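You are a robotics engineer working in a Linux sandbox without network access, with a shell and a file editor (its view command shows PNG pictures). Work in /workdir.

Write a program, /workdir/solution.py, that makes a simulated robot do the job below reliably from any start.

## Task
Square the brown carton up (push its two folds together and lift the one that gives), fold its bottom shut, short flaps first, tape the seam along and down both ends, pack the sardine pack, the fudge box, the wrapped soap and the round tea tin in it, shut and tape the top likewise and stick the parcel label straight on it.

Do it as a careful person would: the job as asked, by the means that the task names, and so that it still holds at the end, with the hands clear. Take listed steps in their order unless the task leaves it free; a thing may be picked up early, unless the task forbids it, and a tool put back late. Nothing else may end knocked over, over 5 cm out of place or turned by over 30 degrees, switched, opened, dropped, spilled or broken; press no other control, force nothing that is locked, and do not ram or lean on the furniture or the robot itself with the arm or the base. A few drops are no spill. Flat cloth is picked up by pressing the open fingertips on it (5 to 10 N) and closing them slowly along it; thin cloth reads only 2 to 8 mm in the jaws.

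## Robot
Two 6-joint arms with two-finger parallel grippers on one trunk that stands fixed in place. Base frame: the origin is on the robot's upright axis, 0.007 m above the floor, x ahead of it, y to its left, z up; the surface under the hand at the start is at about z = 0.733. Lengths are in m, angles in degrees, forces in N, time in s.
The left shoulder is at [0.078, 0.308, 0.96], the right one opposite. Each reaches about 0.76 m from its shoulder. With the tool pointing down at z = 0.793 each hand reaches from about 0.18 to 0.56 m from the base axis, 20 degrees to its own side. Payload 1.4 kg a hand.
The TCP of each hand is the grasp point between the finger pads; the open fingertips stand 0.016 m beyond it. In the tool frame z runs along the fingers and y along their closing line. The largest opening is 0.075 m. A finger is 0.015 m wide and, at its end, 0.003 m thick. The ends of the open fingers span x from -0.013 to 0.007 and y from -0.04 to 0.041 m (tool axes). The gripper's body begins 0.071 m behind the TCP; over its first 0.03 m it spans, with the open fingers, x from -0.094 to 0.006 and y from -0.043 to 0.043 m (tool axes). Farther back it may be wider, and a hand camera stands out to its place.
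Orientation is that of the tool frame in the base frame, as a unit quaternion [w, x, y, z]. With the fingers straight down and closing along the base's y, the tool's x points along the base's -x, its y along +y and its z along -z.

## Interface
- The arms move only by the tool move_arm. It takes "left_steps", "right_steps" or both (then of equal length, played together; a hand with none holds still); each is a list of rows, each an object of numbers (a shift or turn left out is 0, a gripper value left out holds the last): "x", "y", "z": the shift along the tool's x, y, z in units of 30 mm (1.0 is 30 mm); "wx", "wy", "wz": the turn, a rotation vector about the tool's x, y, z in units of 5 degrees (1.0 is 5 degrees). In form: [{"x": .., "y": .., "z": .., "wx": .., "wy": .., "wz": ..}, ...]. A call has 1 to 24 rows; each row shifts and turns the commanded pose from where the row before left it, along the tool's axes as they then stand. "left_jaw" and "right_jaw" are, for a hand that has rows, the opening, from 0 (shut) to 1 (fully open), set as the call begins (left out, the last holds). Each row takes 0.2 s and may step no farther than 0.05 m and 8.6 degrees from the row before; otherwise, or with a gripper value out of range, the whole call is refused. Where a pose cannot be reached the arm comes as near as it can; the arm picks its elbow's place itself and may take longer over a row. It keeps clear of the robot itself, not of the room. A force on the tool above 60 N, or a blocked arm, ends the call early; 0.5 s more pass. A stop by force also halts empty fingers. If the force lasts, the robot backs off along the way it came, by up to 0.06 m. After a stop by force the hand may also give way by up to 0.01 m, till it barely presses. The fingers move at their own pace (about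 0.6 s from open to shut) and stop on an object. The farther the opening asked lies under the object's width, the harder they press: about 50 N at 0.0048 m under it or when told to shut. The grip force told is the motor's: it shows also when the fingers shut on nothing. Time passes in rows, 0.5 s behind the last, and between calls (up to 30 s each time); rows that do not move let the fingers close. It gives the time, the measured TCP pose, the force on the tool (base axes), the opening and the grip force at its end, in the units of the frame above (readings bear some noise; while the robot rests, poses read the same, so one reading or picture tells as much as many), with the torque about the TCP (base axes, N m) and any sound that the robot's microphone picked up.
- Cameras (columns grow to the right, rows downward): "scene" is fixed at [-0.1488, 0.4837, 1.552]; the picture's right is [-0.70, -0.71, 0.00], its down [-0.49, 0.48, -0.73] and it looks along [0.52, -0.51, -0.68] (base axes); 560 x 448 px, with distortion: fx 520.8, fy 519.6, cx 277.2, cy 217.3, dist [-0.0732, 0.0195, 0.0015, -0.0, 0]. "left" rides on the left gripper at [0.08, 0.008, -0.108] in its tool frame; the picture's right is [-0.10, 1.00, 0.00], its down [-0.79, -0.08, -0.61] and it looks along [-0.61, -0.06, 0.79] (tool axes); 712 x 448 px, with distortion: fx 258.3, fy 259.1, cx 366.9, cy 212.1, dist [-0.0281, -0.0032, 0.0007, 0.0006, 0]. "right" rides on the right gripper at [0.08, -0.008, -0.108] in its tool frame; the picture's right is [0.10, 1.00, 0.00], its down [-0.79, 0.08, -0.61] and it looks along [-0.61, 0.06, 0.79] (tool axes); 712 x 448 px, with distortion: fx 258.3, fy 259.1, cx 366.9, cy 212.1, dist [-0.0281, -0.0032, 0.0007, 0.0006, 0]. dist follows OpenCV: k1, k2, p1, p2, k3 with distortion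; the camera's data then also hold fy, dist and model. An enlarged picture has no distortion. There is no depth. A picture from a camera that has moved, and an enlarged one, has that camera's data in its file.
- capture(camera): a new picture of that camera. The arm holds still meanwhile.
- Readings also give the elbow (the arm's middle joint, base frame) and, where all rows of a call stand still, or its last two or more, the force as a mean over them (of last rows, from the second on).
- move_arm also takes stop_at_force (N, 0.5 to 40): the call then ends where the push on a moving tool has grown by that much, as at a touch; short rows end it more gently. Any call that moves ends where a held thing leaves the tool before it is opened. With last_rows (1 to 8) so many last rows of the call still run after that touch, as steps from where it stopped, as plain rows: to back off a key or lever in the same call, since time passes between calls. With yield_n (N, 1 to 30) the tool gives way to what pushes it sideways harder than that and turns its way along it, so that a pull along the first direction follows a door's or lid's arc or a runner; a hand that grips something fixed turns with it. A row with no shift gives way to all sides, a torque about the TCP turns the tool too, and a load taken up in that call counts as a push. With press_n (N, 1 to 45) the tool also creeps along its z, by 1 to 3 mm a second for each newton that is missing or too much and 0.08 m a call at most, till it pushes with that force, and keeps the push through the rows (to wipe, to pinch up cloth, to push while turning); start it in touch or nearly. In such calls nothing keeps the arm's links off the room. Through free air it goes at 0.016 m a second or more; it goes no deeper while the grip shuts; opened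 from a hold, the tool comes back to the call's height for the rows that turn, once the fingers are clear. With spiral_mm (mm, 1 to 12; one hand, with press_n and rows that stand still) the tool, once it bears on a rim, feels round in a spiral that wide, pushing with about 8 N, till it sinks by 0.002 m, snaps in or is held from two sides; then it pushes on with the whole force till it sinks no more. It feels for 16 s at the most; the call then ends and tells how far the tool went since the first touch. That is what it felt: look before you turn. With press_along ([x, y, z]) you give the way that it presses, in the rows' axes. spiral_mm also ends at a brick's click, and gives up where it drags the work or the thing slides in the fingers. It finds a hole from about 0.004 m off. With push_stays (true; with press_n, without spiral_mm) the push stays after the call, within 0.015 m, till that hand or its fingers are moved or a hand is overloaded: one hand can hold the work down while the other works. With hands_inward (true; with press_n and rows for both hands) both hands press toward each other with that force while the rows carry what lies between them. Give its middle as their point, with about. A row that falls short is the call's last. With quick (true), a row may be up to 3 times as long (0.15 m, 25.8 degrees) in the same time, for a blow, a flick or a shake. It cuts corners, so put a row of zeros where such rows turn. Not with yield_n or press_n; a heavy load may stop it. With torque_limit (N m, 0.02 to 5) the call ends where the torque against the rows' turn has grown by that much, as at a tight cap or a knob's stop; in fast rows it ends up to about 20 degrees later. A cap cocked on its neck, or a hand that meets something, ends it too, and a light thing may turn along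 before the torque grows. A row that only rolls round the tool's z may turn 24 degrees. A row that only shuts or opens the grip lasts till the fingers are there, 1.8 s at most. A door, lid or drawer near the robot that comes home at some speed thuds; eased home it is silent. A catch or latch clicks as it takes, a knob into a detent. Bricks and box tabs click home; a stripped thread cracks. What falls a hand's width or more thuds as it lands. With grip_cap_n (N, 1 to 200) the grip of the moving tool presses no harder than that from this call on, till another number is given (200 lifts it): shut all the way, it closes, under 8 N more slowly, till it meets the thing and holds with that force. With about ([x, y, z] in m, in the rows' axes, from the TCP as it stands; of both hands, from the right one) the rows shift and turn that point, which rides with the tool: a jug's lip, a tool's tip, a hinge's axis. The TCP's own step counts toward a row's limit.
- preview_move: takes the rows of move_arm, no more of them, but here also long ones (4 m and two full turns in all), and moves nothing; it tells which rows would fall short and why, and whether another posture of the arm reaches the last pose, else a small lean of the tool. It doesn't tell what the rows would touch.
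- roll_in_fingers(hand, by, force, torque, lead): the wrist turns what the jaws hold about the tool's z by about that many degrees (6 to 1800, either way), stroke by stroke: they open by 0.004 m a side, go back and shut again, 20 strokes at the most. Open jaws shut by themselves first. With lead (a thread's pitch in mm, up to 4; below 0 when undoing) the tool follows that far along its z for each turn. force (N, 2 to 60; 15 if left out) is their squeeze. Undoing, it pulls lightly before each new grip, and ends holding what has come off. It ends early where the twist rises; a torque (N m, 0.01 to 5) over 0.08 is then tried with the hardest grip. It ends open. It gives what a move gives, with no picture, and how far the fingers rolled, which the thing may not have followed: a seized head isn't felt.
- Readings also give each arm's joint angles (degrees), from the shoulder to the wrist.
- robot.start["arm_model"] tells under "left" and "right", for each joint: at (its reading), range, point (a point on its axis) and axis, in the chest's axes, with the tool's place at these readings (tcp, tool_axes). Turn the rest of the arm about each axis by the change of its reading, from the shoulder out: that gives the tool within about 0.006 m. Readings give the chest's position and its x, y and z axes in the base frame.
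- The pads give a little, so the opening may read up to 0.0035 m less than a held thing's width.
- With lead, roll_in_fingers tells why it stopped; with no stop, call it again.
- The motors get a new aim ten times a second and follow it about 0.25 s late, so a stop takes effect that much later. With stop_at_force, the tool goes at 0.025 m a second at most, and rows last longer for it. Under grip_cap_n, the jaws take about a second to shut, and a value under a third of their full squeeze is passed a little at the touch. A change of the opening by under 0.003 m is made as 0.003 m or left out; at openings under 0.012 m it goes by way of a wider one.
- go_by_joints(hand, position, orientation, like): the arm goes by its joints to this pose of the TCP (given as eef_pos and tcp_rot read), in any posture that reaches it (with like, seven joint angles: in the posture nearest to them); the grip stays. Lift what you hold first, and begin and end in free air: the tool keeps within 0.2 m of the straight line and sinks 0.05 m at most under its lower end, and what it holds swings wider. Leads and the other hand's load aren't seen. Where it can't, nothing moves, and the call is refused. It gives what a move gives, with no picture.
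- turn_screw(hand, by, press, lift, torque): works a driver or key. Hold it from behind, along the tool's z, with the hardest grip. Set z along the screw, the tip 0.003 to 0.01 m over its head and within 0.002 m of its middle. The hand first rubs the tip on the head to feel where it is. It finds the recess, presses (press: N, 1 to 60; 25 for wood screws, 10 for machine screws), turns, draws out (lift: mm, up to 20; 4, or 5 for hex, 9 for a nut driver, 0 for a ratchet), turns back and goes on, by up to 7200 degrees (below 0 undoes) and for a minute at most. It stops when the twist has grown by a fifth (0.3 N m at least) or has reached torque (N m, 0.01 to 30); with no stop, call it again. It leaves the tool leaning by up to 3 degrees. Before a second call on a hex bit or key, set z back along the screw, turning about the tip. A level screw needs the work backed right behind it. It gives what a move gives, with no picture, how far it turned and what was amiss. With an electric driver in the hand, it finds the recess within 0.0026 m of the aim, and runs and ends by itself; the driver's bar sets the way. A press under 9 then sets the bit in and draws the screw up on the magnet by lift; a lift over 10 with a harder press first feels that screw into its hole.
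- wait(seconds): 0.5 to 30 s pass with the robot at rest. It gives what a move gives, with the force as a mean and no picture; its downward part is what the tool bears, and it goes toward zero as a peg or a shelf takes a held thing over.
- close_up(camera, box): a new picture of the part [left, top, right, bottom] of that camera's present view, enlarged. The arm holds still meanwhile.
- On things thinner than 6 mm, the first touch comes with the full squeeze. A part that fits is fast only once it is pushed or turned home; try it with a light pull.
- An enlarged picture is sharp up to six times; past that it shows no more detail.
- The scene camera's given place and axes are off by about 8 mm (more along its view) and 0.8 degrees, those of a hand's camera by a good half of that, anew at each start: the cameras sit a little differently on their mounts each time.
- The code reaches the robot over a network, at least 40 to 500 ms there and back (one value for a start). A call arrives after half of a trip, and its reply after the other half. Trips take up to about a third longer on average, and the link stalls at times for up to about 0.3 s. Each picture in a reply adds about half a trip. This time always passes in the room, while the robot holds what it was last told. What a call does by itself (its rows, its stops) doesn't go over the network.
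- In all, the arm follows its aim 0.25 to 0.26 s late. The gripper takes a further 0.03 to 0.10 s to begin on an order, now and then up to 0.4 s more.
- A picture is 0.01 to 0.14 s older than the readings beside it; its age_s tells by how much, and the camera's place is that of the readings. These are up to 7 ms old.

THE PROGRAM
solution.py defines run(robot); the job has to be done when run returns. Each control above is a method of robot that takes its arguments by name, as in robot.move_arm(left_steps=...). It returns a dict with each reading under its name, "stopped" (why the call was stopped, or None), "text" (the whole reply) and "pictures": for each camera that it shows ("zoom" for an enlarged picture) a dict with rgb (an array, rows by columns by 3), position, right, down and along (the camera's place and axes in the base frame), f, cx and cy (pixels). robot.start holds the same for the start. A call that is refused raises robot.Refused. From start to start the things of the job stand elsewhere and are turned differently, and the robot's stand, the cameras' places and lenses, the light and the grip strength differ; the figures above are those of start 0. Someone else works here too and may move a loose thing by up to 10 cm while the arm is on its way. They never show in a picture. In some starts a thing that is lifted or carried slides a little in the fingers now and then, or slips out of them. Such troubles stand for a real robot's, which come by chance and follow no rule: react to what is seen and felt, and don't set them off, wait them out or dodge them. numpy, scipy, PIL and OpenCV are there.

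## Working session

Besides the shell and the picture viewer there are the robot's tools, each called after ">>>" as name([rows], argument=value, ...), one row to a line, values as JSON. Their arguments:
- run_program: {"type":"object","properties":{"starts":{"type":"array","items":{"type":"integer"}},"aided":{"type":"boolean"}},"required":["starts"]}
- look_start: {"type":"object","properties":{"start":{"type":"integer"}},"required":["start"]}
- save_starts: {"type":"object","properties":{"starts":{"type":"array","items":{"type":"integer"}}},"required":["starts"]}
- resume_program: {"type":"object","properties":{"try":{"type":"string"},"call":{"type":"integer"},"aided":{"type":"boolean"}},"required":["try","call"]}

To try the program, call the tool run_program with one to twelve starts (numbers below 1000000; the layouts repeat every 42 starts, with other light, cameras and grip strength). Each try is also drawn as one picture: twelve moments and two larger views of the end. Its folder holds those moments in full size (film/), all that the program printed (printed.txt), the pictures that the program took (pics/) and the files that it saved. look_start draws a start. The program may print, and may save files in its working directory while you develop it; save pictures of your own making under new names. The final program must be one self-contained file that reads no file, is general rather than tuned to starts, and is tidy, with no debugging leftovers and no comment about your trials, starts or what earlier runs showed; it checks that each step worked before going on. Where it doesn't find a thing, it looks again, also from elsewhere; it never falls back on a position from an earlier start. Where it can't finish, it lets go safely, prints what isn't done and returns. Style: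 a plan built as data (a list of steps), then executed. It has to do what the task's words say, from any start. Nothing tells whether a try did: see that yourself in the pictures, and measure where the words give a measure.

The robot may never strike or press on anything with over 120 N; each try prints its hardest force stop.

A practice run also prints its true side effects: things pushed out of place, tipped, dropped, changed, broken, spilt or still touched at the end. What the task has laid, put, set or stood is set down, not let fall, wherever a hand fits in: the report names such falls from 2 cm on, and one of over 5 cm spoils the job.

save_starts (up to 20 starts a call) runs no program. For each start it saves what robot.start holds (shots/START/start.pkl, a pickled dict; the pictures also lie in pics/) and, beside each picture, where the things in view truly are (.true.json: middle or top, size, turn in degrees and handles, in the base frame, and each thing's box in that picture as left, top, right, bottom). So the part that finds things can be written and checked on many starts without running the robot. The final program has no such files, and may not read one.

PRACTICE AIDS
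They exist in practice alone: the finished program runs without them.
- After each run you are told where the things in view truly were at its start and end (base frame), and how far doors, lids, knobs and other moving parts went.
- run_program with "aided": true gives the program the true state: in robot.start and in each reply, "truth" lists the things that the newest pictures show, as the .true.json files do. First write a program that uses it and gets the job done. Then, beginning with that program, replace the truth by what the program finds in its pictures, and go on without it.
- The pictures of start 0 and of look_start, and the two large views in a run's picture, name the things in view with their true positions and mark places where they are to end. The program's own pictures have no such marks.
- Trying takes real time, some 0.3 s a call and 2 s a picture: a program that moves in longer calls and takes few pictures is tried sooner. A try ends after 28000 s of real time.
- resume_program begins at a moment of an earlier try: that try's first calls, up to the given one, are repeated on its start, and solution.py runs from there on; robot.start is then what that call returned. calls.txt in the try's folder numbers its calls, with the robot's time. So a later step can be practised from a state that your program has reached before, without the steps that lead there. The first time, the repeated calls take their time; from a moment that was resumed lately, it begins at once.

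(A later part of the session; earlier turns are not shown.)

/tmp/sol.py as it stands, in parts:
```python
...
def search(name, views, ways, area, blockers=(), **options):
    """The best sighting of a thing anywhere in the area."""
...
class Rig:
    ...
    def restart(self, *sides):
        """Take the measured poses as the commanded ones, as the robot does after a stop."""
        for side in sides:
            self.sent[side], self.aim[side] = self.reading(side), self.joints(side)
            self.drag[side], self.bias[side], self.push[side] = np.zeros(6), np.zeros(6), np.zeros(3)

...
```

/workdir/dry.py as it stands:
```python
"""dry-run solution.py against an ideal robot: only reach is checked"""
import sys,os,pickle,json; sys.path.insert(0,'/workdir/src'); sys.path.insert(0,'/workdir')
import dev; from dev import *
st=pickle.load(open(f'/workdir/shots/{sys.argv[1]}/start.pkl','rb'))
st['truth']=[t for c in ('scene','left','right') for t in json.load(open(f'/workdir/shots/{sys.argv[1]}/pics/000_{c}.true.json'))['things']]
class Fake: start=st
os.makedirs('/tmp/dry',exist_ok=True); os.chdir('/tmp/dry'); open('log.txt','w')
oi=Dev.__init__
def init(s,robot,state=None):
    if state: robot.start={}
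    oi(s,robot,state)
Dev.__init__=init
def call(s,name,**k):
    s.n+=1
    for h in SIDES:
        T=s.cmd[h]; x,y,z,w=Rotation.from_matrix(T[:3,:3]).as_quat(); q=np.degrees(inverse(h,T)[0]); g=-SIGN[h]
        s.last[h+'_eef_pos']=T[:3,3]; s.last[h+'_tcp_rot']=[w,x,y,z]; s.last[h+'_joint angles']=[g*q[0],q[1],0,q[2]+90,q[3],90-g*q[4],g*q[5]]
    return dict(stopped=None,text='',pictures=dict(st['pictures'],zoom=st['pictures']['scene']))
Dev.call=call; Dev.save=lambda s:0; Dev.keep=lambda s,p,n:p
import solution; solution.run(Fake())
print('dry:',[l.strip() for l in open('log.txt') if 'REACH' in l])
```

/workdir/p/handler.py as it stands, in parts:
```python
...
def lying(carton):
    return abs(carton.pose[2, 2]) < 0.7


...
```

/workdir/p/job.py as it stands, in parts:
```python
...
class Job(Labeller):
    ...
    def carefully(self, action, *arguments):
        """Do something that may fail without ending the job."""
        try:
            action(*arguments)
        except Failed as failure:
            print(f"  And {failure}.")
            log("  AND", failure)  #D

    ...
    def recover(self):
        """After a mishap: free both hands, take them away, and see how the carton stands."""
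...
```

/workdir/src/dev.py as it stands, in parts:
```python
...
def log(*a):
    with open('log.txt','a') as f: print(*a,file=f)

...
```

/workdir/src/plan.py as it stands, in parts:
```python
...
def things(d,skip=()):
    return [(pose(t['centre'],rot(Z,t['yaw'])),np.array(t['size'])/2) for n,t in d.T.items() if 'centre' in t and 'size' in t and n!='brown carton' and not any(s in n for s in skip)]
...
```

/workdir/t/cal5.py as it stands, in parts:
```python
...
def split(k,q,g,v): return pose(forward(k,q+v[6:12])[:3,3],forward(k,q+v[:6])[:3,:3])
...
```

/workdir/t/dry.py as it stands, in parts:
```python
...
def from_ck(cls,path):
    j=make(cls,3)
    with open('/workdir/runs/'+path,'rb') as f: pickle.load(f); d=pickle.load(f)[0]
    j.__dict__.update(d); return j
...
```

>>> run_program(starts=[1,9,5,10,3,6,11,12], aided=true)

```text
start 1: the program ran to its end; ended at 126 s after 48 calls; force stops 0; side effects: none; picture: runs/091_start1/film.png
truly, at the start (base frame, m): brown carton middle [0.404, -0.28, 0.744], turned -116.0 degrees; sardine pack middle [0.44, 0.077, 0.756], turned -23.0 degrees; brown carton inside top [0.364, -0.26, 0.83], turned -116.0 degrees; fudge box middle [0.346, 0.187, 0.761], turned 84.0 degrees; wrapped soap middle [0.427, -0.027, 0.756], turned -56.0 degrees; round tea tin middle [0.299, -0.038, 0.761], turned 50.0 degrees; parcel label middle [0.562, 0.005, 0.817], turned -112.0 degrees; brown carton left bottom flap middle [0.339, -0.208, 0.751], turned to 0.0 degrees (shut 90.0, open 0.0); brown carton front bottom flap middle [0.32, -0.238, 0.744], turned to 0.0 degrees (shut 90.0, open 0.0); brown carton left wall middle [0.42, -0.248, 0.751], turned to 2.0 degrees (shut 90.0, open 0.0);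 brown carton left top flap middle [0.5, -0.288, 0.751], turned to 0.0 degrees (shut 90.0, open 0.0); brown carton back bottom flap middle [0.245, -0.391, 0.754], turned to 0.0 degrees (shut 90.0, open 0.0); brown carton front top flap middle [0.488, -0.321, 0.744], turned to 0.0 degrees (shut 90.0, open 0.0); brown carton back wall middle [0.329, -0.432, 0.754], turned to 178.0 degrees (shut 90.0, open 0.0); brown carton back top flap middle [0.413, -0.474, 0.754], turned to 0.0 degrees (shut 90.0, open 0.0); label feeder middle [0.586, -0.005, 0.779], turned -112.0 degrees
truly, at the end (base frame, m): brown carton middle [0.404, -0.28, 0.744], turned -116.0 degrees; sardine pack middle [0.44, 0.077, 0.756], turned -23.0 degrees; brown carton inside top [0.364, -0.26, 0.83], turned -116.0 degrees; fudge box middle [0.346, 0.187, 0.761], turned 84.0 degrees; wrapped soap middle [0.427, -0.027, 0.756], turned -56.0 degrees; round tea tin middle [0.299, -0.038, 0.761], turned 50.0 degrees; parcel label middle [0.562, 0.005, 0.817], turned -112.0 degrees; brown carton back wall middle [0.329, -0.432, 0.754], turned to 178.0 degrees (shut 90.0, open 0.0); brown carton back bottom flap middle [0.245, -0.391, 0.754], turned to 0.0 degrees (shut 90.0, open 0.0); brown carton back top flap middle [0.413, -0.474, 0.754], turned to 0.0 degrees (shut 90.0, open 0.0); brown carton front bottom flap middle [0.32, -0.238, 0.744], turned to 0.0 degrees (shut 90.0, open 0.0); brown carton left wall middle [0.42, -0.248, 0.751], turned to 2.0 degrees (shut 90.0, open 0.0); brown carton left bottom flap middle [0.339, -0.208, 0.751], turned to 0.0 degrees (shut 90.0, open 0.0); brown carton front top flap middle [0.488, -0.321, 0.744], turned to 0.0 degrees (shut 90.0, open 0.0); brown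 carton left top flap middle [0.5, -0.288, 0.751], turned to 0.0 degrees (shut 90.0, open 0.0); blue tape gun middle [0.295, -0.664, 0.771], turned 5.0 degrees
truly, parts that move: brown carton left bottom flap turns from 90 (shut) to 0 (open) degrees: 0 at the start, 0 to 0 on the way, 0 at the end; brown carton front bottom flap turns from 90 (shut) to 0 (open) degrees: 0 at the start, 0 to 0 on the way, 0 at the end; brown carton left wall turns from 90 (shut) to 0 (open) degrees: 2 at the start, 2 to 2 on the way, 2 at the end; brown carton left top flap turns from 90 (shut) to 0 (open) degrees: 0 at the start, 0 to 0 on the way, 0 at the end; brown carton back bottom flap turns from 90 (shut) to 0 (open) degrees: 0 at the start, 0 to 0 on the way, 0 at the end; brown carton front top flap turns from 90 (shut) to 0 (open) degrees: 0 at the start, 0 to 0 on the way, 0 at the end; brown carton back wall turns from 90 (shut) to 0 (open) degrees: 178 at the start, 178 to 178 on the way, 178 at the end; brown carton back top flap turns from 90 (shut) to 0 (open) degrees: 0 at the start, 0 to 0 on the way, 0 at the end

start 9: the program ran to its end; ended at 947 s after 691 calls; force stops 0; side effects: none; picture: runs/091_start9/film.png
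truly, at the start (base frame, m): brown carton middle [0.442, -0.023, 0.742], turned -98.0 degrees; sardine pack middle [0.343, 0.222, 0.754], turned -174.0 degrees; brown carton inside top [0.398, -0.016, 0.829], turned -98.0 degrees; fudge box middle [0.32, 0.341, 0.76], turned 26.0 degrees; wrapped soap middle [0.438, 0.256, 0.755], turned -89.0 degrees; round tea tin middle [0.519, 0.308, 0.76], turned -158.0 degrees; parcel label middle [0.58, 0.167, 0.815], turned -56.0 degrees; brown carton front bottom flap middle [0.349, -0.01, 0.742], turned to 0.0 degrees (shut 90.0, open 0.0); brown carton left bottom flap middle [0.358, 0.025, 0.749], turned to 0.0 degrees (shut 90.0, open 0.0); brown carton back bottom flap middle [0.325, -0.178, 0.752], turned to 0.0 degrees (shut 90.0, open 0.0); brown carton right bottom flap middle [0.324, -0.213, 0.745], turned to -0.0 degrees (shut 90.0, open 0.0); brown carton left wall middle [0.447, 0.012, 0.749], turned to 2.0 degrees (shut 90.0, open 0.0); brown carton back wall middle [0.418, -0.191, 0.752], turned to 178.0 degrees (shut 90.0, open 0.0); brown carton right wall middle [0.413, -0.226, 0.745], turned to 2.0 degrees (shut 90.0, open 0.0); label feeder middle [0.601, 0.181, 0.778], turned -56.0 degrees; brown carton front top flap middle [0.535, -0.036, 0.742], turned to 0.0 degrees (shut 90.0, open 0.0)
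truly, at the end (base frame, m): brown carton middle [0.479, -0.157, 0.793], turned -60.0 degrees; sardine pack middle [0.456, -0.228, 0.762], turned 121.0 degrees; brown carton inside top [0.404, -0.2, 0.748], turned -60.0 degrees; fudge box middle [0.32, 0.341, 0.76], turned 26.0 degrees; wrapped soap middle [0.438, 0.256, 0.755], turned -89.0 degrees; round tea tin middle [0.519, 0.308, 0.76], turned -158.0 degrees; parcel label middle [0.58, 0.167, 0.815], turned -56.0 degrees; brown carton back top flap middle [0.332, -0.248, 0.887], turned to 0.9 degrees (shut 90.0, open 0.0); brown carton front top flap middle [0.478, -0.157, 0.887], turned to 0.7 degrees (shut 90.0, open 0.0); brown carton left top flap middle [0.344, -0.097, 0.883], turned to 0.0 degrees (shut 90.0, open 0.0); brown carton right top flap middle [0.466, -0.308, 0.883], turned to -0.0 degrees (shut 90.0, open 0.0); brown carton back wall middle [0.331, -0.249, 0.793], turned to 92.2 degrees (shut 90.0, open 0.0); brown carton left wall middle [0.344, -0.097, 0.793], turned to 87.8 degrees (shut 90.0, open 0.0); brown carton right wall middle [0.466, -0.308, 0.793], turned to 87.8 degrees (shut 90.0, open 0.0); brown carton back bottom flap middle [0.369, -0.227, 0.742], turned to 90.2 degrees (shut 90.0, open 0.0); brown carton left bottom flap middle [0.367, -0.134, 0.746], turned to 89.9 degrees (shut 90.0, open 0.0)
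truly, parts that move: brown carton front bottom flap turns from 90 (shut) to 0 (open) degrees: 0 at the start, -5.7 to 90.3 on the way, 90.1 at the end; brown carton left bottom flap turns from 90 (shut) to 0 (open) degrees: 0 at the start, -0.2 to 153.7 on the way, 89.9 at the end; brown carton back bottom flap turns from 90 (shut) to 0 (open) degrees: 0 at the start, -16.7 to 90.3 on the way, 90.2 at the end; brown carton right bottom flap turns from 90 (shut) to 0 (open) degrees: -0 at the start, -2.5 to 137.2 on the way, 89.9 at the end; brown carton left wall turns from 90 (shut) to 0 (open) degrees: 2 at the start, 2 to 135 on the way, 87.8 at the end; brown carton back wall turns from 90 (shut) to 0 (open) degrees: 178 at the start, 45 to 178 on the way, 92.2 at the end; brown carton right wall turns from 90 (shut) to 0 (open) degrees: 2 at the start, 2 to 135 on the way, 87.8 at the end; brown carton front top flap turns from 90 (shut) to 0 (open) degrees: 0 at the start, -0.4 to 3.6 on the way, 0.7 at the end
Could not square the carton: the carton did not stay square.

start 5: the program ran to its end; ended at 112 s after 50 calls; force stops 0; side effects: none; picture: runs/091_start5/film.png
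truly, at the start (base frame, m): brown carton middle [0.559, -0.234, 0.747], turned -107.0 degrees; sardine pack middle [0.446, 0.19, 0.76], turned -41.0 degrees; brown carton inside top [0.516, -0.221, 0.834], turned -107.0 degrees; fudge box middle [0.443, 0.029, 0.763], turned -14.0 degrees; wrapped soap middle [0.576, 0.091, 0.76], turned 36.0 degrees; round tea tin middle [0.576, -0.055, 0.765], turned -117.0 degrees; parcel label middle [0.689, -0.034, 0.821], turned -107.0 degrees; brown carton front bottom flap middle [0.469, -0.206, 0.747], turned to 0.0 degrees (shut 90.0, open 0.0); brown carton left bottom flap middle [0.483, -0.174, 0.754], turned to 0.0 degrees (shut 90.0, open 0.0); brown carton back bottom flap middle [0.42, -0.369, 0.757], turned to 0.0 degrees (shut 90.0, open 0.0); brown carton left wall middle [0.569, -0.2, 0.754], turned to 2.0 degrees (shut 90.0, open 0.0); brown carton back wall middle [0.509, -0.396, 0.757], turned to 178.0 degrees (shut 90.0, open 0.0); brown carton left top flap middle [0.655, -0.227, 0.754], turned to 0.0 degrees (shut 90.0, open 0.0); brown carton front top flap middle [0.649, -0.261, 0.747], turned to 0.0 degrees (shut 90.0, open 0.0); brown carton back top flap middle [0.599, -0.424, 0.757], turned to 0.0 degrees (shut 90.0, open 0.0)
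truly, at the end (base frame, m): brown carton middle [0.559, -0.234, 0.747], turned -107.0 degrees; sardine pack middle [0.446, 0.19, 0.76], turned -41.0 degrees; brown carton inside top [0.516, -0.221, 0.834], turned -107.0 degrees; fudge box middle [0.443, 0.029, 0.763], turned -14.0 degrees; wrapped soap middle [0.576, 0.091, 0.76], turned 36.0 degrees; round tea tin middle [0.576, -0.055, 0.765], turned -117.0 degrees; parcel label middle [0.689, -0.034, 0.821], turned -107.0 degrees; brown carton back bottom flap middle [0.42, -0.369, 0.757], turned to 0.0 degrees (shut 90.0, open 0.0); brown carton back wall middle [0.509, -0.396, 0.757], turned to 178.0 degrees (shut 90.0, open 0.0); brown carton front bottom flap middle [0.469, -0.206, 0.747], turned to 0.0 degrees (shut 90.0, open 0.0); brown carton left bottom flap middle [0.483, -0.174, 0.754], turned to 0.0 degrees (shut 90.0, open 0.0); brown carton back top flap middle [0.599, -0.424, 0.757], turned to 0.0 degrees (shut 90.0, open 0.0); brown carton left wall middle [0.569, -0.2, 0.754], turned to 2.0 degrees (shut 90.0, open 0.0); blue tape gun middle [0.368, -0.7, 0.774], turned 9.0 degrees; brown carton front top flap middle [0.649, -0.261, 0.747], turned to 0.0 degrees (shut 90.0, open 0.0); brown carton left top flap middle [0.655, -0.227, 0.754], turned to 0.0 degrees (shut 90.0, open 0.0)
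truly, parts that move: brown carton front bottom flap turns from 90 (shut) to 0 (open) degrees: 0 at the start, 0 to 0 on the way, 0 at the end; brown carton left bottom flap turns from 90 (shut) to 0 (open) degrees: 0 at the start, 0 to 0 on the way, 0 at the end; brown carton back bottom flap turns from 90 (shut) to 0 (open) degrees: 0 at the start, 0 to 0 on the way, 0 at the end; brown carton left wall turns from 90 (shut) to 0 (open) degrees: 2 at the start, 2 to 2 on the way, 2 at the end; brown carton back wall turns from 90 (shut) to 0 (open) degrees: 178 at the start, 178 to 178 on the way, 178 at the end; brown carton left top flap turns from 90 (shut) to 0 (open) degrees: 0 at the start, 0 to 0 on the way, 0 at the end; brown carton front top flap turns from 90 (shut) to 0 (open) degrees: 0 at the start, 0 to 0 on the way, 0 at the end; brown carton back top flap turns from 90 (shut) to 0 (open) degrees: 0 at the start, 0 to 0 on the way, 0 at the end

start 10: the program ran to its end; ended at 103 s after 49 calls; force stops 0; side effects: none; picture: runs/091_start10/film.png
truly, at the start (base frame, m): brown carton middle [0.467, -0.163, 0.742], turned -55.0 degrees; sardine pack middle [0.395, 0.126, 0.755], turned 79.0 degrees; brown carton inside top [0.43, -0.188, 0.829], turned -55.0 degrees; fudge box middle [0.271, 0.103, 0.758], turned 62.0 degrees; wrapped soap middle [0.321, 0.257, 0.755], turned 180.0 degrees; round tea tin middle [0.405, 0.012, 0.761], turned 96.0 degrees; parcel label middle [0.517, 0.122, 0.816], turned -54.0 degrees; brown carton left bottom flap middle [0.373, -0.186, 0.749], turned to 0.0 degrees (shut 90.0, open 0.0); brown carton front bottom flap middle [0.39, -0.217, 0.742], turned to 0.0 degrees (shut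 90.0, open 0.0); brown carton left wall middle [0.447, -0.134, 0.749], turned to 2.0 degrees (shut 90.0, open 0.0); brown carton left top flap middle [0.52, -0.082, 0.749], turned to 0.0 degrees (shut 90.0, open 0.0); brown carton front top flap middle [0.544, -0.109, 0.742], turned to 0.0 degrees (shut 90.0, open 0.0); brown carton back bottom flap middle [0.488, -0.356, 0.752], turned to 0.0 degrees (shut 90.0, open 0.0); brown carton back wall middle [0.565, -0.302, 0.752], turned to 178.0 degrees (shut 90.0, open 0.0); brown carton right bottom flap middle [0.511, -0.382, 0.745], turned to -0.0 degrees (shut 90.0, open 0.0); brown carton back top flap middle [0.641, -0.248, 0.752], turned to 0.0 degrees (shut 90.0, open 0.0)
truly, at the end (base frame, m): brown carton middle [0.467, -0.163, 0.742], turned -55.0 degrees; sardine pack middle [0.395, 0.126, 0.755], turned 79.0 degrees; brown carton inside top [0.43, -0.188, 0.829], turned -55.0 degrees; fudge box middle [0.271, 0.103, 0.758], turned 62.0 degrees; wrapped soap middle [0.321, 0.257, 0.755], turned 180.0 degrees; round tea tin middle [0.405, 0.012, 0.761], turned 96.0 degrees; parcel label middle [0.517, 0.122, 0.816], turned -54.0 degrees; brown carton front bottom flap middle [0.39, -0.217, 0.742], turned to 0.0 degrees (shut 90.0, open 0.0); brown carton left bottom flap middle [0.373, -0.186, 0.749], turned to 0.0 degrees (shut 90.0, open 0.0); brown carton back bottom flap middle [0.488, -0.356, 0.752], turned to 0.0 degrees (shut 90.0, open 0.0); brown carton right bottom flap middle [0.511, -0.382, 0.745], turned to -0.0 degrees (shut 90.0, open 0.0); label feeder middle [0.538, 0.138, 0.778], turned -54.0 degrees; brown carton left wall middle [0.447, -0.134, 0.749], turned to 2.0 degrees (shut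 90.0, open 0.0); brown carton back wall middle [0.565, -0.302, 0.752], turned to 178.0 degrees (shut 90.0, open 0.0); brown carton left top flap middle [0.52, -0.082, 0.749], turned to 0.0 degrees (shut 90.0, open 0.0); brown carton right wall middle [0.585, -0.33, 0.745], turned to 2.0 degrees (shut 90.0, open 0.0)
truly, parts that move: brown carton left bottom flap turns from 90 (shut) to 0 (open) degrees: 0 at the start, 0 to 0 on the way, 0 at the end; brown carton front bottom flap turns from 90 (shut) to 0 (open) degrees: 0 at the start, 0 to 0 on the way, 0 at the end; brown carton left wall turns from 90 (shut) to 0 (open) degrees: 2 at the start, 2 to 2 on the way, 2 at the end; brown carton left top flap turns from 90 (shut) to 0 (open) degrees: 0 at the start, 0 to 0 on the way, 0 at the end; brown carton front top flap turns from 90 (shut) to 0 (open) degrees: 0 at the start, 0 to 0 on the way, 0 at the end; brown carton back bottom flap turns from 90 (shut) to 0 (open) degrees: 0 at the start, 0 to 0 on the way, 0 at the end; brown carton back wall turns from 90 (shut) to 0 (open) degrees: 178 at the start, 178 to 178 on the way, 178 at the end; brown carton right bottom flap turns from 90 (shut) to 0 (open) degrees: -0 at the start, -0 to -0 on the way, -0 at the end

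start 3: the program ran to its end; ended at 98 s after 48 calls; force stops 0; side effects: none; picture: runs/091_start3/film.png
truly, at the start (base frame, m): brown carton middle [0.308, -0.283, 0.743], turned -82.0 degrees; sardine pack middle [0.36, 0.131, 0.754], turned 136.0 degrees; brown carton inside top [0.264, -0.289, 0.83], turned -82.0 degrees; fudge box middle [0.373, -0.08, 0.759], turned -121.0 degrees; wrapped soap middle [0.287, -0.016, 0.755], turned 72.0 degrees; round tea tin middle [0.508, 0.089, 0.76], turned -80.0 degrees; parcel label middle [0.537, -0.078, 0.816], turned -112.0 degrees; brown carton left bottom flap middle [0.214, -0.26, 0.75], turned to 0.0 degrees (shut 90.0, open 0.0); brown carton front bottom flap middle [0.215, -0.295, 0.743], turned to 0.0 degrees (shut 90.0, open 0.0); brown carton left wall middle [0.303, -0.248, 0.75], turned to 2.0 degrees (shut 90.0, open 0.0); brown carton back bottom flap middle [0.238, -0.464, 0.753], turned to 0.0 degrees (shut 90.0, open 0.0); brown carton left top flap middle [0.392, -0.236, 0.75], turned to 0.0 degrees (shut 90.0, open 0.0); brown carton back wall middle [0.331, -0.451, 0.753], turned to 178.0 degrees (shut 90.0, open 0.0); brown carton front top flap middle [0.401, -0.27, 0.743], turned to 0.0 degrees (shut 90.0, open 0.0); brown carton right bottom flap middle [0.247, -0.498, 0.746], turned to -0.0 degrees (shut 90.0, open 0.0); brown carton right wall middle [0.336, -0.486, 0.746], turned to 2.0 degrees (shut 90.0, open 0.0)
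truly, at the end (base frame, m): brown carton middle [0.308, -0.283, 0.743], turned -82.0 degrees; sardine pack middle [0.36, 0.131, 0.754], turned 136.0 degrees; brown carton inside top [0.264, -0.289, 0.83], turned -82.0 degrees; fudge box middle [0.373, -0.08, 0.759], turned -121.0 degrees; wrapped soap middle [0.287, -0.016, 0.755], turned 72.0 degrees; round tea tin middle [0.508, 0.089, 0.76], turned -80.0 degrees; parcel label middle [0.537, -0.078, 0.816], turned -112.0 degrees; brown carton back wall middle [0.331, -0.451, 0.753], turned to 178.0 degrees (shut 90.0, open 0.0); brown carton back top flap middle [0.424, -0.438, 0.753], turned to 0.0 degrees (shut 90.0, open 0.0); brown carton right wall middle [0.336, -0.486, 0.746], turned to 2.0 degrees (shut 90.0, open 0.0); brown carton back bottom flap middle [0.238, -0.464, 0.753], turned to 0.0 degrees (shut 90.0, open 0.0); brown carton right top flap middle [0.425, -0.474, 0.746], turned to -0.0 degrees (shut 90.0, open 0.0); brown carton left wall middle [0.303, -0.248, 0.75], turned to 2.0 degrees (shut 90.0, open 0.0); brown carton front top flap middle [0.401, -0.27, 0.743], turned to 0.0 degrees (shut 90.0, open 0.0); brown carton right bottom flap middle [0.247, -0.498, 0.746], turned to -0.0 degrees (shut 90.0, open 0.0); brown carton left top flap middle [0.392, -0.236, 0.75], turned to 0.0 degrees (shut 90.0, open 0.0)
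truly, parts that move: brown carton left bottom flap turns from 90 (shut) to 0 (open) degrees: 0 at the start, 0 to 0 on the way, 0 at the end; brown carton front bottom flap turns from 90 (shut) to 0 (open) degrees: 0 at the start, 0 to 0 on the way, 0 at the end; brown carton left wall turns from 90 (shut) to 0 (open) degrees: 2 at the start, 2 to 2 on the way, 2 at the end; brown carton back bottom flap turns from 90 (shut) to 0 (open) degrees: 0 at the start, 0 to 0 on the way, 0 at the end; brown carton left top flap turns from 90 (shut) to 0 (open) degrees: 0 at the start, 0 to 0 on the way, 0 at the end; brown carton back wall turns from 90 (shut) to 0 (open) degrees: 178 at the start, 178 to 178 on the way, 178 at the end; brown carton front top flap turns from 90 (shut) to 0 (open) degrees: 0 at the start, 0 to 0 on the way, 0 at the end; brown carton right bottom flap turns from 90 (shut) to 0 (open) degrees: -0 at the start, -0 to -0 on the way, -0 at the end

start 6: the program ran to its end; ended at 103 s after 52 calls; force stops 0; side effects: none; picture: runs/091_start6/film.png
truly, at the start (base frame, m): brown carton middle [0.413, -0.276, 0.75], turned -107.0 degrees; sardine pack middle [0.362, 0.154, 0.761], turned -134.0 degrees; brown carton inside top [0.37, -0.263, 0.837], turned -107.0 degrees; fudge box middle [0.269, 0.027, 0.765], turned 44.0 degrees; wrapped soap middle [0.384, -0.047, 0.762], turned 175.0 degrees; round tea tin middle [0.589, 0.156, 0.768], turned 154.0 degrees; parcel label middle [0.556, 0.017, 0.824], turned -100.0 degrees; brown carton front bottom flap middle [0.323, -0.249, 0.75], turned to 0.0 degrees (shut 90.0, open 0.0); brown carton left bottom flap middle [0.337, -0.216, 0.757], turned to 0.0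 degrees (shut 90.0, open 0.0); brown carton left wall middle [0.423, -0.243, 0.757], turned to 2.0 degrees (shut 90.0, open 0.0); brown carton back bottom flap middle [0.274, -0.411, 0.76], turned to 0.0 degrees (shut 90.0, open 0.0); brown carton back wall middle [0.364, -0.439, 0.76], turned to 178.0 degrees (shut 90.0, open 0.0); brown carton left top flap middle [0.509, -0.269, 0.757], turned to 0.0 degrees (shut 90.0, open 0.0); brown carton front top flap middle [0.503, -0.303, 0.75], turned to 0.0 degrees (shut 90.0, open 0.0); brown carton back top flap middle [0.453, -0.466, 0.76], turned to 0.0 degrees (shut 90.0, open 0.0); blue tape gun middle [0.504, -0.599, 0.777], turned -7.0 degrees
truly, at the end (base frame, m): brown carton middle [0.413, -0.276, 0.75], turned -107.0 degrees; sardine pack middle [0.362, 0.154, 0.761], turned -134.0 degrees; brown carton inside top [0.37, -0.263, 0.837], turned -107.0 degrees; fudge box middle [0.269, 0.027, 0.765], turned 44.0 degrees; wrapped soap middle [0.384, -0.047, 0.762], turned 175.0 degrees; round tea tin middle [0.589, 0.156, 0.768], turned 154.0 degrees; parcel label middle [0.556, 0.017, 0.824], turned -100.0 degrees; brown carton back bottom flap middle [0.274, -0.411, 0.76], turned to 0.0 degrees (shut 90.0, open 0.0); brown carton back wall middle [0.364, -0.439, 0.76], turned to 178.0 degrees (shut 90.0, open 0.0); brown carton back top flap middle [0.453, -0.466, 0.76], turned to 0.0 degrees (shut 90.0, open 0.0); brown carton front bottom flap middle [0.323, -0.249, 0.75], turned to 0.0 degrees (shut 90.0, open 0.0); brown carton left bottom flap middle [0.337, -0.216, 0.757], turned to 0.0 degrees (shut 90.0, open 0.0); brown carton left wall middle [0.423, -0.243, 0.757], turned to 2.0 degrees (shut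 90.0, open 0.0); brown carton front top flap middle [0.503, -0.303, 0.75], turned to 0.0 degrees (shut 90.0, open 0.0); brown carton left top flap middle [0.509, -0.269, 0.757], turned to 0.0 degrees (shut 90.0, open 0.0); blue tape gun middle [0.504, -0.599, 0.777], turned -7.0 degrees
truly, parts that move: brown carton front bottom flap turns from 90 (shut) to 0 (open) degrees: 0 at the start, 0 to 0 on the way, 0 at the end; brown carton left bottom flap turns from 90 (shut) to 0 (open) degrees: 0 at the start, 0 to 0 on the way, 0 at the end; brown carton left wall turns from 90 (shut) to 0 (open) degrees: 2 at the start, 2 to 2 on the way, 2 at the end; brown carton back bottom flap turns from 90 (shut) to 0 (open) degrees: 0 at the start, 0 to 0 on the way, 0 at the end; brown carton back wall turns from 90 (shut) to 0 (open) degrees: 178 at the start, 178 to 178 on the way, 178 at the end; brown carton left top flap turns from 90 (shut) to 0 (open) degrees: 0 at the start, 0 to 0 on the way, 0 at the end; brown carton front top flap turns from 90 (shut) to 0 (open) degrees: 0 at the start, 0 to 0 on the way, 0 at the end; brown carton back top flap turns from 90 (shut) to 0 (open) degrees: 0 at the start, 0 to 0 on the way, 0 at the end

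start 11: the program ran to its end; ended at 898 s after 640 calls; force stops 0; side effects: none; picture: runs/091_start11/film.png
truly, at the start (base frame, m): sardine pack middle [0.382, 0.255, 0.746], turned -39.0 degrees; brown carton inside top [0.455, -0.103, 0.82], turned -84.0 degrees; fudge box middle [0.406, 0.13, 0.75], turned -41.0 degrees; wrapped soap middle [0.509, 0.232, 0.745], turned 94.0 degrees; round tea tin middle [0.312, 0.078, 0.751], turned 33.0 degrees; parcel label middle [0.598, 0.173, 0.807], turned -84.0 degrees; brown carton left bottom flap middle [0.406, -0.072, 0.741], turned to 0.0 degrees (shut 90.0, open 0.0); brown carton front bottom flap middle [0.406, -0.108, 0.734], turned to 0.0 degrees (shut 90.0, open 0.0); brown carton left wall middle [0.496, -0.063, 0.741], turned to 2.0 degrees (shut 90.0, open 0.0); brown carton back bottom flap middle [0.423, -0.277, 0.744], turned to 0.0 degrees (shut 90.0, open 0.0); brown carton right bottom flap middle [0.43, -0.311, 0.737], turned to -0.0 degrees (shut 90.0, open 0.0); brown carton back wall middle [0.516, -0.267, 0.744], turned to 178.0 degrees (shut 90.0, open 0.0); brown carton left top flap middle [0.585, -0.054, 0.741], turned to 0.0 degrees (shut 90.0, open 0.0); brown carton front top flap middle [0.592, -0.089, 0.734], turned to 0.0 degrees (shut 90.0, open 0.0); brown carton right wall middle [0.519, -0.303, 0.737], turned to 2.0 degrees (shut 90.0, open 0.0); label feeder middle [0.624, 0.175, 0.769], turned -84.0 degrees
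truly, at the end (base frame, m): brown carton middle [0.521, -0.164, 0.784], turned -63.0 degrees; sardine pack middle [0.382, 0.255, 0.746], turned -39.0 degrees; brown carton inside top [0.444, -0.203, 0.74], turned -63.0 degrees; fudge box middle [0.406, 0.13, 0.75], turned -40.0 degrees; wrapped soap middle [0.509, 0.232, 0.745], turned 94.0 degrees; round tea tin middle [0.312, 0.078, 0.751], turned 33.0 degrees; parcel label middle [0.598, 0.173, 0.807], turned -84.0 degrees; brown carton back top flap middle [0.368, -0.242, 0.878], turned to 1.2 degrees (shut 90.0, open 0.0); brown carton right top flap middle [0.5, -0.312, 0.874], turned to -0.1 degrees (shut 90.0, open 0.0); brown carton left top flap middle [0.389, -0.095, 0.874], turned to 0.4 degrees (shut 90.0, open 0.0); brown carton back wall middle [0.367, -0.243, 0.784], turned to 90.0 degrees (shut 90.0, open 0.0); brown carton right wall middle [0.5, -0.312, 0.784], turned to 90.0 degrees (shut 90.0, open 0.0); brown carton front top flap middle [0.522, -0.164, 0.878], turned to -0.2 degrees (shut 90.0, open 0.0); brown carton left wall middle [0.389, -0.095, 0.784], turned to 90.0 degrees (shut 90.0, open 0.0); brown carton back bottom flap middle [0.405, -0.223, 0.734], turned to 90.2 degrees (shut 90.0, open 0.0); brown carton right bottom flap middle [0.48, -0.273, 0.738], turned to 89.9 degrees (shut 90.0, open 0.0)
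truly, parts that move: brown carton left bottom flap turns from 90 (shut) to 0 (open) degrees: 0 at the start, -4.8 to 132.4 on the way, 89.9 at the end; brown carton front bottom flap turns from 90 (shut) to 0 (open) degrees: 0 at the start, -7.3 to 90.3 on the way, 90.2 at the end; brown carton left wall turns from 90 (shut) to 0 (open) degrees: 2 at the start, 2 to 135 on the way, 90 at the end; brown carton back bottom flap turns from 90 (shut) to 0 (open) degrees: 0 at the start, -18.4 to 90.3 on the way, 90.2 at the end; brown carton right bottom flap turns from 90 (shut) to 0 (open) degrees: -0 at the start, -0.8 to 136.8 on the way, 89.9 at the end; brown carton back wall turns from 90 (shut) to 0 (open) degrees: 178 at the start, 45 to 178 on the way, 90 at the end; brown carton left top flap turns from 90 (shut) to 0 (open) degrees: 0 at the start, 0 to 0.5 on the way, 0.4 at the end; brown carton front top flap turns from 90 (shut) to 0 (open) degrees: 0 at the start, -0.3 to 1.3 on the way, -0.2 at the end

start 12: the program ran to its end; ended at 116 s after 48 calls; force stops 0; side effects: none; picture: runs/091_start12/film.png
truly, at the start (base frame, m): brown carton middle [0.45, -0.292, 0.74], turned -93.0 degrees; sardine pack middle [0.309, 0.103, 0.751], turned 137.0 degrees; brown carton inside top [0.406, -0.29, 0.826], turned -93.0 degrees; fudge box middle [0.313, -0.04, 0.757], turned -48.0 degrees; wrapped soap middle [0.425, 0.195, 0.753], turned 130.0 degrees; round tea tin middle [0.413, 0.091, 0.757], turned -66.0 degrees; parcel label middle [0.573, 0.008, 0.813], turned -104.0 degrees; brown carton left bottom flap middle [0.362, -0.253, 0.747], turned to 0.0 degrees (shut 90.0, open 0.0); brown carton front bottom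 flap middle [0.357, -0.288, 0.74], turned to 0.0 degrees (shut 90.0, open 0.0); brown carton left wall middle [0.452, -0.257, 0.747], turned to 2.0 degrees (shut 90.0, open 0.0); brown carton back bottom flap middle [0.348, -0.457, 0.749], turned to 0.0 degrees (shut 90.0, open 0.0); brown carton back wall middle [0.442, -0.462, 0.749], turned to 178.0 degrees (shut 90.0, open 0.0); brown carton left top flap middle [0.542, -0.262, 0.747], turned to 0.0 degrees (shut 90.0, open 0.0); brown carton front top flap middle [0.544, -0.297, 0.74], turned to 0.0 degrees (shut 90.0, open 0.0); brown carton back top flap middle [0.535, -0.467, 0.749], turned to 0.0 degrees (shut 90.0, open 0.0)
truly, at the end (base frame, m): brown carton middle [0.45, -0.292, 0.74], turned -93.0 degrees; sardine pack middle [0.309, 0.103, 0.751], turned 137.0 degrees; brown carton inside top [0.406, -0.29, 0.826], turned -93.0 degrees; fudge box middle [0.313, -0.04, 0.757], turned -48.0 degrees; wrapped soap middle [0.425, 0.195, 0.753], turned 130.0 degrees; round tea tin middle [0.413, 0.091, 0.757], turned -66.0 degrees; parcel label middle [0.573, 0.008, 0.813], turned -104.0 degrees; brown carton back bottom flap middle [0.348, -0.457, 0.749], turned to 0.0 degrees (shut 90.0, open 0.0); brown carton back wall middle [0.442, -0.462, 0.749], turned to 178.0 degrees (shut 90.0, open 0.0); brown carton front bottom flap middle [0.357, -0.288, 0.74], turned to 0.0 degrees (shut 90.0, open 0.0); brown carton left bottom flap middle [0.362, -0.253, 0.747], turned to 0.0 degrees (shut 90.0, open 0.0); brown carton left wall middle [0.452, -0.257, 0.747], turned to 2.0 degrees (shut 90.0, open 0.0); label feeder middle [0.598, 0.002, 0.775], turned -104.0 degrees; brown carton back top flap middle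 [0.535, -0.467, 0.749], turned to 0.0 degrees (shut 90.0, open 0.0); brown carton front top flap middle [0.544, -0.297, 0.74], turned to 0.0 degrees (shut 90.0, open 0.0); brown carton left top flap middle [0.542, -0.262, 0.747], turned to 0.0 degrees (shut 90.0, open 0.0)
truly, parts that move: brown carton left bottom flap turns from 90 (shut) to 0 (open) degrees: 0 at the start, 0 to 0 on the way, 0 at the end; brown carton front bottom flap turns from 90 (shut) to 0 (open) degrees: 0 at the start, 0 to 0 on the way, 0 at the end; brown carton left wall turns from 90 (shut) to 0 (open) degrees: 2 at the start, 2 to 2 on the way, 2 at the end; brown carton back bottom flap turns from 90 (shut) to 0 (open) degrees: 0 at the start, 0 to 0 on the way, 0 at the end; brown carton back wall turns from 90 (shut) to 0 (open) degrees: 178 at the start, 178 to 178 on the way, 178 at the end; brown carton left top flap turns from 90 (shut) to 0 (open) degrees: 0 at the start, 0 to 0 on the way, 0 at the end; brown carton front top flap turns from 90 (shut) to 0 (open) degrees: 0 at the start, 0 to 0 on the way, 0 at the end; brown carton back top flap turns from 90 (shut) to 0 (open) degrees: 0 at the start, 0 to 0 on the way, 0 at the end
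```

```bash
cd /workdir && for s in 1 9 11; do tail -8 runs/091_start$s/log.txt | cut -c1-170 | tail -5; done; grep -n "lying" p/*.py | cut -c1-140 | grep -v "lying(\|\"\"\""
```

```text
  File "/workdir/snap/1799060979/mover.py", line 158, in free_spots
    taking = self.rate("right", [Stage(spots @ pose((0.025 - half[2]) * Z, rot(Y, 162)), OPEN, self.solids(name, but, *["carton"] * lying(self.carton)))], stay=0)
                                                                                                                       ~~~~~~~~~~~^~~~~~~~~~~~~~~~~~~~
TypeError: can't multiply sequence by non-int of type 'numpy.bool'

  File "/workdir/snap/1799060979/mover.py", line 158, in free_spots
    taking = self.rate("right", [Stage(spots @ pose((0.025 - half[2]) * Z, rot(Y, 162)), OPEN, self.solids(name, but, *["carton"] * lying(self.carton)))], stay=0)
                                                                                                                       ~~~~~~~~~~~^~~~~~~~~~~~~~~~~~~~
TypeError: can't multiply sequence by non-int of type 'numpy.bool'

  File "/workdir/snap/1799060979/mover.py", line 158, in free_spots
    taking = self.rate("right", [Stage(spots @ pose((0.025 - half[2]) * Z, rot(Y, 162)), OPEN, self.solids(name, but, *["carton"] * lying(self.carton)))], stay=0)
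                                                                                                                       ~~~~~~~~~~~^~~~~~~~~~~~~~~~~~~~
TypeError: can't multiply sequence by non-int of type 'numpy.bool'

p/former.py:326:            choice = cheapest(self.pinch_for(side, (wall, "bottom"), cartons, others, True) for side in sides for wall in LO
p/mover.py:158:        taking = self.rate("right", [Stage(spots @ pose((0.025 - half[2]) * Z, rot(Y, 162)), OPEN, self.solids(name, but, *["
```

```bash
cd /workdir && sed -i 's/    return abs(carton.pose\[2, 2\]) < 0.7/    return bool(abs(carton.pose[2, 2]) < 0.7)/' p/handler.py && cat > t/smoke.py <<'E'
# smoke.py : run steps with a fake robot from real checkpoints, to catch Python errors
from dry import *
from job import *
import traceback,trace_dev,re
trace_dev.hooks['log']=lambda s:None
def ck(run,label,nth=0): return [f'{run}/ck{int(l.split()[0]):04d}.pkl' for l in open(f'/workdir/runs/{run}/log.txt') if re.search(r'STEP \d+ '+label,l)][nth]
R='090_start8'; C=[('090_start5','calibrate',0,'lay_handy'),('090_start5','turn_over',0,'pack','sardine pack'),(R,'lay_handy',0,'open_up'),(R,'open_up',0,'square'),('090_start9','open_up',0,'square'),(R,'square',0,'crease_short','bottom'),
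(R,'crease_short',0,'fold_short','bottom'),(R,'fold_short',0,'fold_long','bottom'),(R,'fold_long',0,'set_for_taping','bottom'),(R,'set_for_taping',0,'tape','bottom'),(R,'tape',0,'return_gun'),(R,'return_gun',0,'turn_over'),(R,'pack',3,'set_handy'),(R,'set_handy',0,'crease_short','top'),
(R,'return_gun',1,'take_label'),(R,'take_label',0,'lay_label'),(R,'lay_label',0,'press_label')]
for run,label,nth,act,*a in C:
    if sys.argv[1:] and act not in sys.argv: continue
    j=from_ck(Job,ck(run,label,nth)); j.restart(*SIDES); j.look_inside=lambda n:None; j.hunt=lambda n:j.things[n]
    try: getattr(j,act)(0,*a); print(act,'ok',end='; ')
    except Failed as f:
        print(act,f,end='; '); j.recover(); [j.carefully(j.put_away,s) for s in SIDES if j.load[s].name in GOODS]
    except Exception: print('\n',act,'CRASH',[f'{f.name}:{f.lineno}' for f in traceback.extract_tb(sys.exc_info()[2])[1:]],sys.exc_info()[1])
E
cd t && time python3 smoke.py; cd ..; grep -E "true|STEP [3-7] |FAILED| push [4-8]|  9[0-9]? \(\(| 13[0-9].* \(\(" runs/091_start9/log.txt | sed 's/top.*//' | cut -c1-160 | sed -n 3,40p; grep "seen carton" runs/091_start9/log.txt | awk '$1>160 && $1<330' | sed 's/.*\( c [0-9]*\).*ERR.*\[\(-*[0-9]*\) .* .* .* .* .* .* .* .*\]/\1(\2)/' | tr '\n' ' '
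```

```text
lay_handy ok; pack the fingers met something on their way to the sardine pack; open_up ok; square ok; square ok; crease_short ok; fold_short ok; fold_long ok; set_for_taping ok; tape the tape did not stick all along; return_gun ok; turn_over ok; set_handy ok; crease_short ok; take_label the jaws shut on something thicker than the label; 
 lay_label CRASH ['lay_label:94', 'check_label:41', 'fit:165'] object of type 'NoneType' has no len()

 press_label CRASH ['press_label:124', 'refit:92', 'fit:165'] object of type 'NoneType' has no len()
172    true (back right) ((l 0.8) (r 0.7)) [410 -180] 116
188     ([461 -224 152] 136 ((3 [-6 2 -1]) (3 [-6 -2 -3]))) TRUE [463 -223 157] yaw 117 roll 178 pitch -1 c 135 
200     ([410 -180 131] 90 ((3 [1 2 -2]) (3 [-2 -2 -3]))) TRUE [405 -180 136] yaw 116 roll -180 pitch 0 c 90 
216 FAILED square the carton did not stay square (square:401)
238 STEP 3 open_up | sim 368 wall 443 cpu 70
244 STEP 4 square | sim 368 wall 449 cpu 72
292 STEP 5 crease_short | sim 459 wall 508 cpu 75
316      push 4 5.35 (([5 -6 -13] [2 -4 -9]) ([-3 6 -7] [-1 2 -8]))
319      push 4 7.54 (([5 -6 -10] [2 -5 -12]) ([-3 5 -6] [-0 3 -11]))
322      push 4 9 (([5 -6 -9] [2 -4 -14]) ([-2 5 -5] [-0 2 -11]))
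326      push 5 9 (([5 -7 -19] [2 -4 -15]) ([-4 6 -14] [0 2 -15]))
329      push 5 9 (([4 -7 -15] [2 -5 -19]) ([-4 6 -13] [1 3 -18]))
332      push 5 9 (([4 -4 -14] [2 -4 -18]) ([-5 6 -10] [1 2 -16]))
335      push 5 9 (([4 -4 -14] [2 -4 -17]) ([-5 6 -9] [1 2 -15]))
338      push 6 9 (([4 -5 -15] [1 -4 -21]) ([-6 5 -19] [3 1 -19]))
341      push 6 9 (([8 -13 44] [-0 1 -6]) ([3 1 10] [1 -1 -6]))
344      push 7 3.31 (([5 -8 29] [-0 2 -2]) ([-1 -1 4] [1 -2 -1]))
346      push 8 2 (([5 -7 15] [-2 4 0]) ([-2 1 -1] [1 -1 -2]))
354 STEP 6 fold_short | sim 536 wall 572 cpu 78
434 STEP 7 fold_long | sim 645 wall 700 cpu 86
451     ([401 -179 133] (([-4 1 -1] [5 -9 0]) ([3 -2 3] [-4 9 0]))) TRUE [400 -175 136] yaw 118 roll 180 pitch 0 c 88 
458     ([409 -198 133] (([-3 -1 -1] [7 -8 0]) ([2 -3 1] [-5 8 -0]))) TRUE [405 -194 137] yaw 130 roll 180 pitch -1 c 88 
611     ([405 -195 134] (([-5 1 -2] [7 -9 -0]) ([2 -2 3] [-7 8 1]))) TRUE [403 -192 136] yaw 130 roll 180 pitch 0 c 88 
 c 58(-0)  c 58(-0)  c 60(2)  c 136(1)  c 135(0)  c 92(2)  c 90(2)  c 88(0)  c 88(1)  c 88(0)  c 88(0)  c 88(0)  c 88(1)  c 88(1)  c 87(0)  c 87(0)  c 87(0)  c 86(0) 
real	2m51.914s
user	2m48.055s
sys	0m2.482s
```

```bash
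cd /workdir && python3 - <<'E'
import pickle,glob,re,sys
sys.path.insert(0,'p')
for r in sorted(glob.glob('runs/086_*')+glob.glob('runs/09[01]_*')):
    L=open(r+'/log.txt').read().split('\n'); a=[int(l.split()[0]) for l in L if re.search(r'\] 90 \(\(\d',l)]; b=[int(l.split()[0]) for l in L if 'STEP 6 ' in l]
    if len(a)<3 or not b: continue
    st={int(l.split()[0]):l.split()[3] for l in L if 'STEP' in l}; out=[];last=None
    for n in range(a[2],b[0]+1):
        try: T=pickle.load(open(f'{r}/shot{n:03d}.pkl','rb'))['T']
        except FileNotFoundError: continue
        c=max((T[w+' wall']['n'],T[w+' wall']['now'] if w!='back' else 180-T[w+' wall']['now']) for w in ('left','right','back') if w+' wall' in T)[1]
        if last is None or abs(c-last)>.25: out.append(f'{n-a[2]}:{c:.1f}'); last=c
        if n in st: out.append(st[n][:3])
    print(r[5:],*out)
E
```

```text
086_start0 0:88.4 5:87.9 squ 33:87.4 52:86.5 57:85.9 cre 80:86.8 85:87.7 fol
086_start2 0:89.0 squ 32:88.4 51:87.7 56:86.9 cre 81:87.6 fol
086_start4 0:90.4 9:90.1 squ 31:89.6 51:87.4 cre 97:87.7 cre fol
086_start8 0:88.9 5:89.7 13:90.1 squ 53:89.4 58:89.0 cre 86:88.3 96:87.9 fol
090_start10 0:89.0 5:91.1 squ 35:90.7 56:90.1 62:88.9 cre 94:88.6 fol
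090_start5 0:89.8 squ 31:89.2 36:88.8 49:88.3 54:86.2 cre 75:87.4 90:87.7 100:90.1 cre fol
090_start7 0:87.3 5:89.0 squ 35:88.4 60:87.5 cre 82:86.6 87:87.6 92:89.0 101:88.6 fol
090_start8 0:89.9 squ 30:89.1 35:88.7 48:88.3 53:86.9 cre 73:86.6 78:86.9 83:87.8 fol
091_start11 0:88.8 squ 32:88.1 53:87.6 59:86.8 cre 81:87.1 86:88.0 95:87.0 101:87.7 fol
091_start9 0:90.2 5:88.7 14:87.6 ope squ 63:87.3 84:86.4 cre 112:86.0 124:86.3 142:87.7 147:87.0 152:87.7 fol
```

```bash
cd /workdir; for r in 086_start0 086_start8 090_start10 090_start5 090_start8 091_start11; do grep -A8 -E "\] 13[67] \(\(" runs/$r/log.txt | grep "seen carton" | sed 's/.*\( c [0-9]*\).*ERR.*\[\(-*[0-9]*\) .* .* .* .* .* .* .* .*\]/\1(\2)/' | tr '\n' ' '; echo; done
```

```text
 c 134(1)  c 91(3)  c 91(3)  c 88(0)  c 88(0) 
 c 134(-0)  c 89(-0)  c 90(0)  c 90(0)  c 90(0) 
 c 134(-1)  c 89(-0)  c 91(-0)  c 91(0)  c 91(-0) 
 c 133(1)  c 135(0)  c 90(-0)  c 90(1)  c 90(1) 
 c 135(1)  c 90(0)  c 90(0)  c 90(0) 
 c 135(0)  c 90(1)  c 89(0)  c 89(0) 
```

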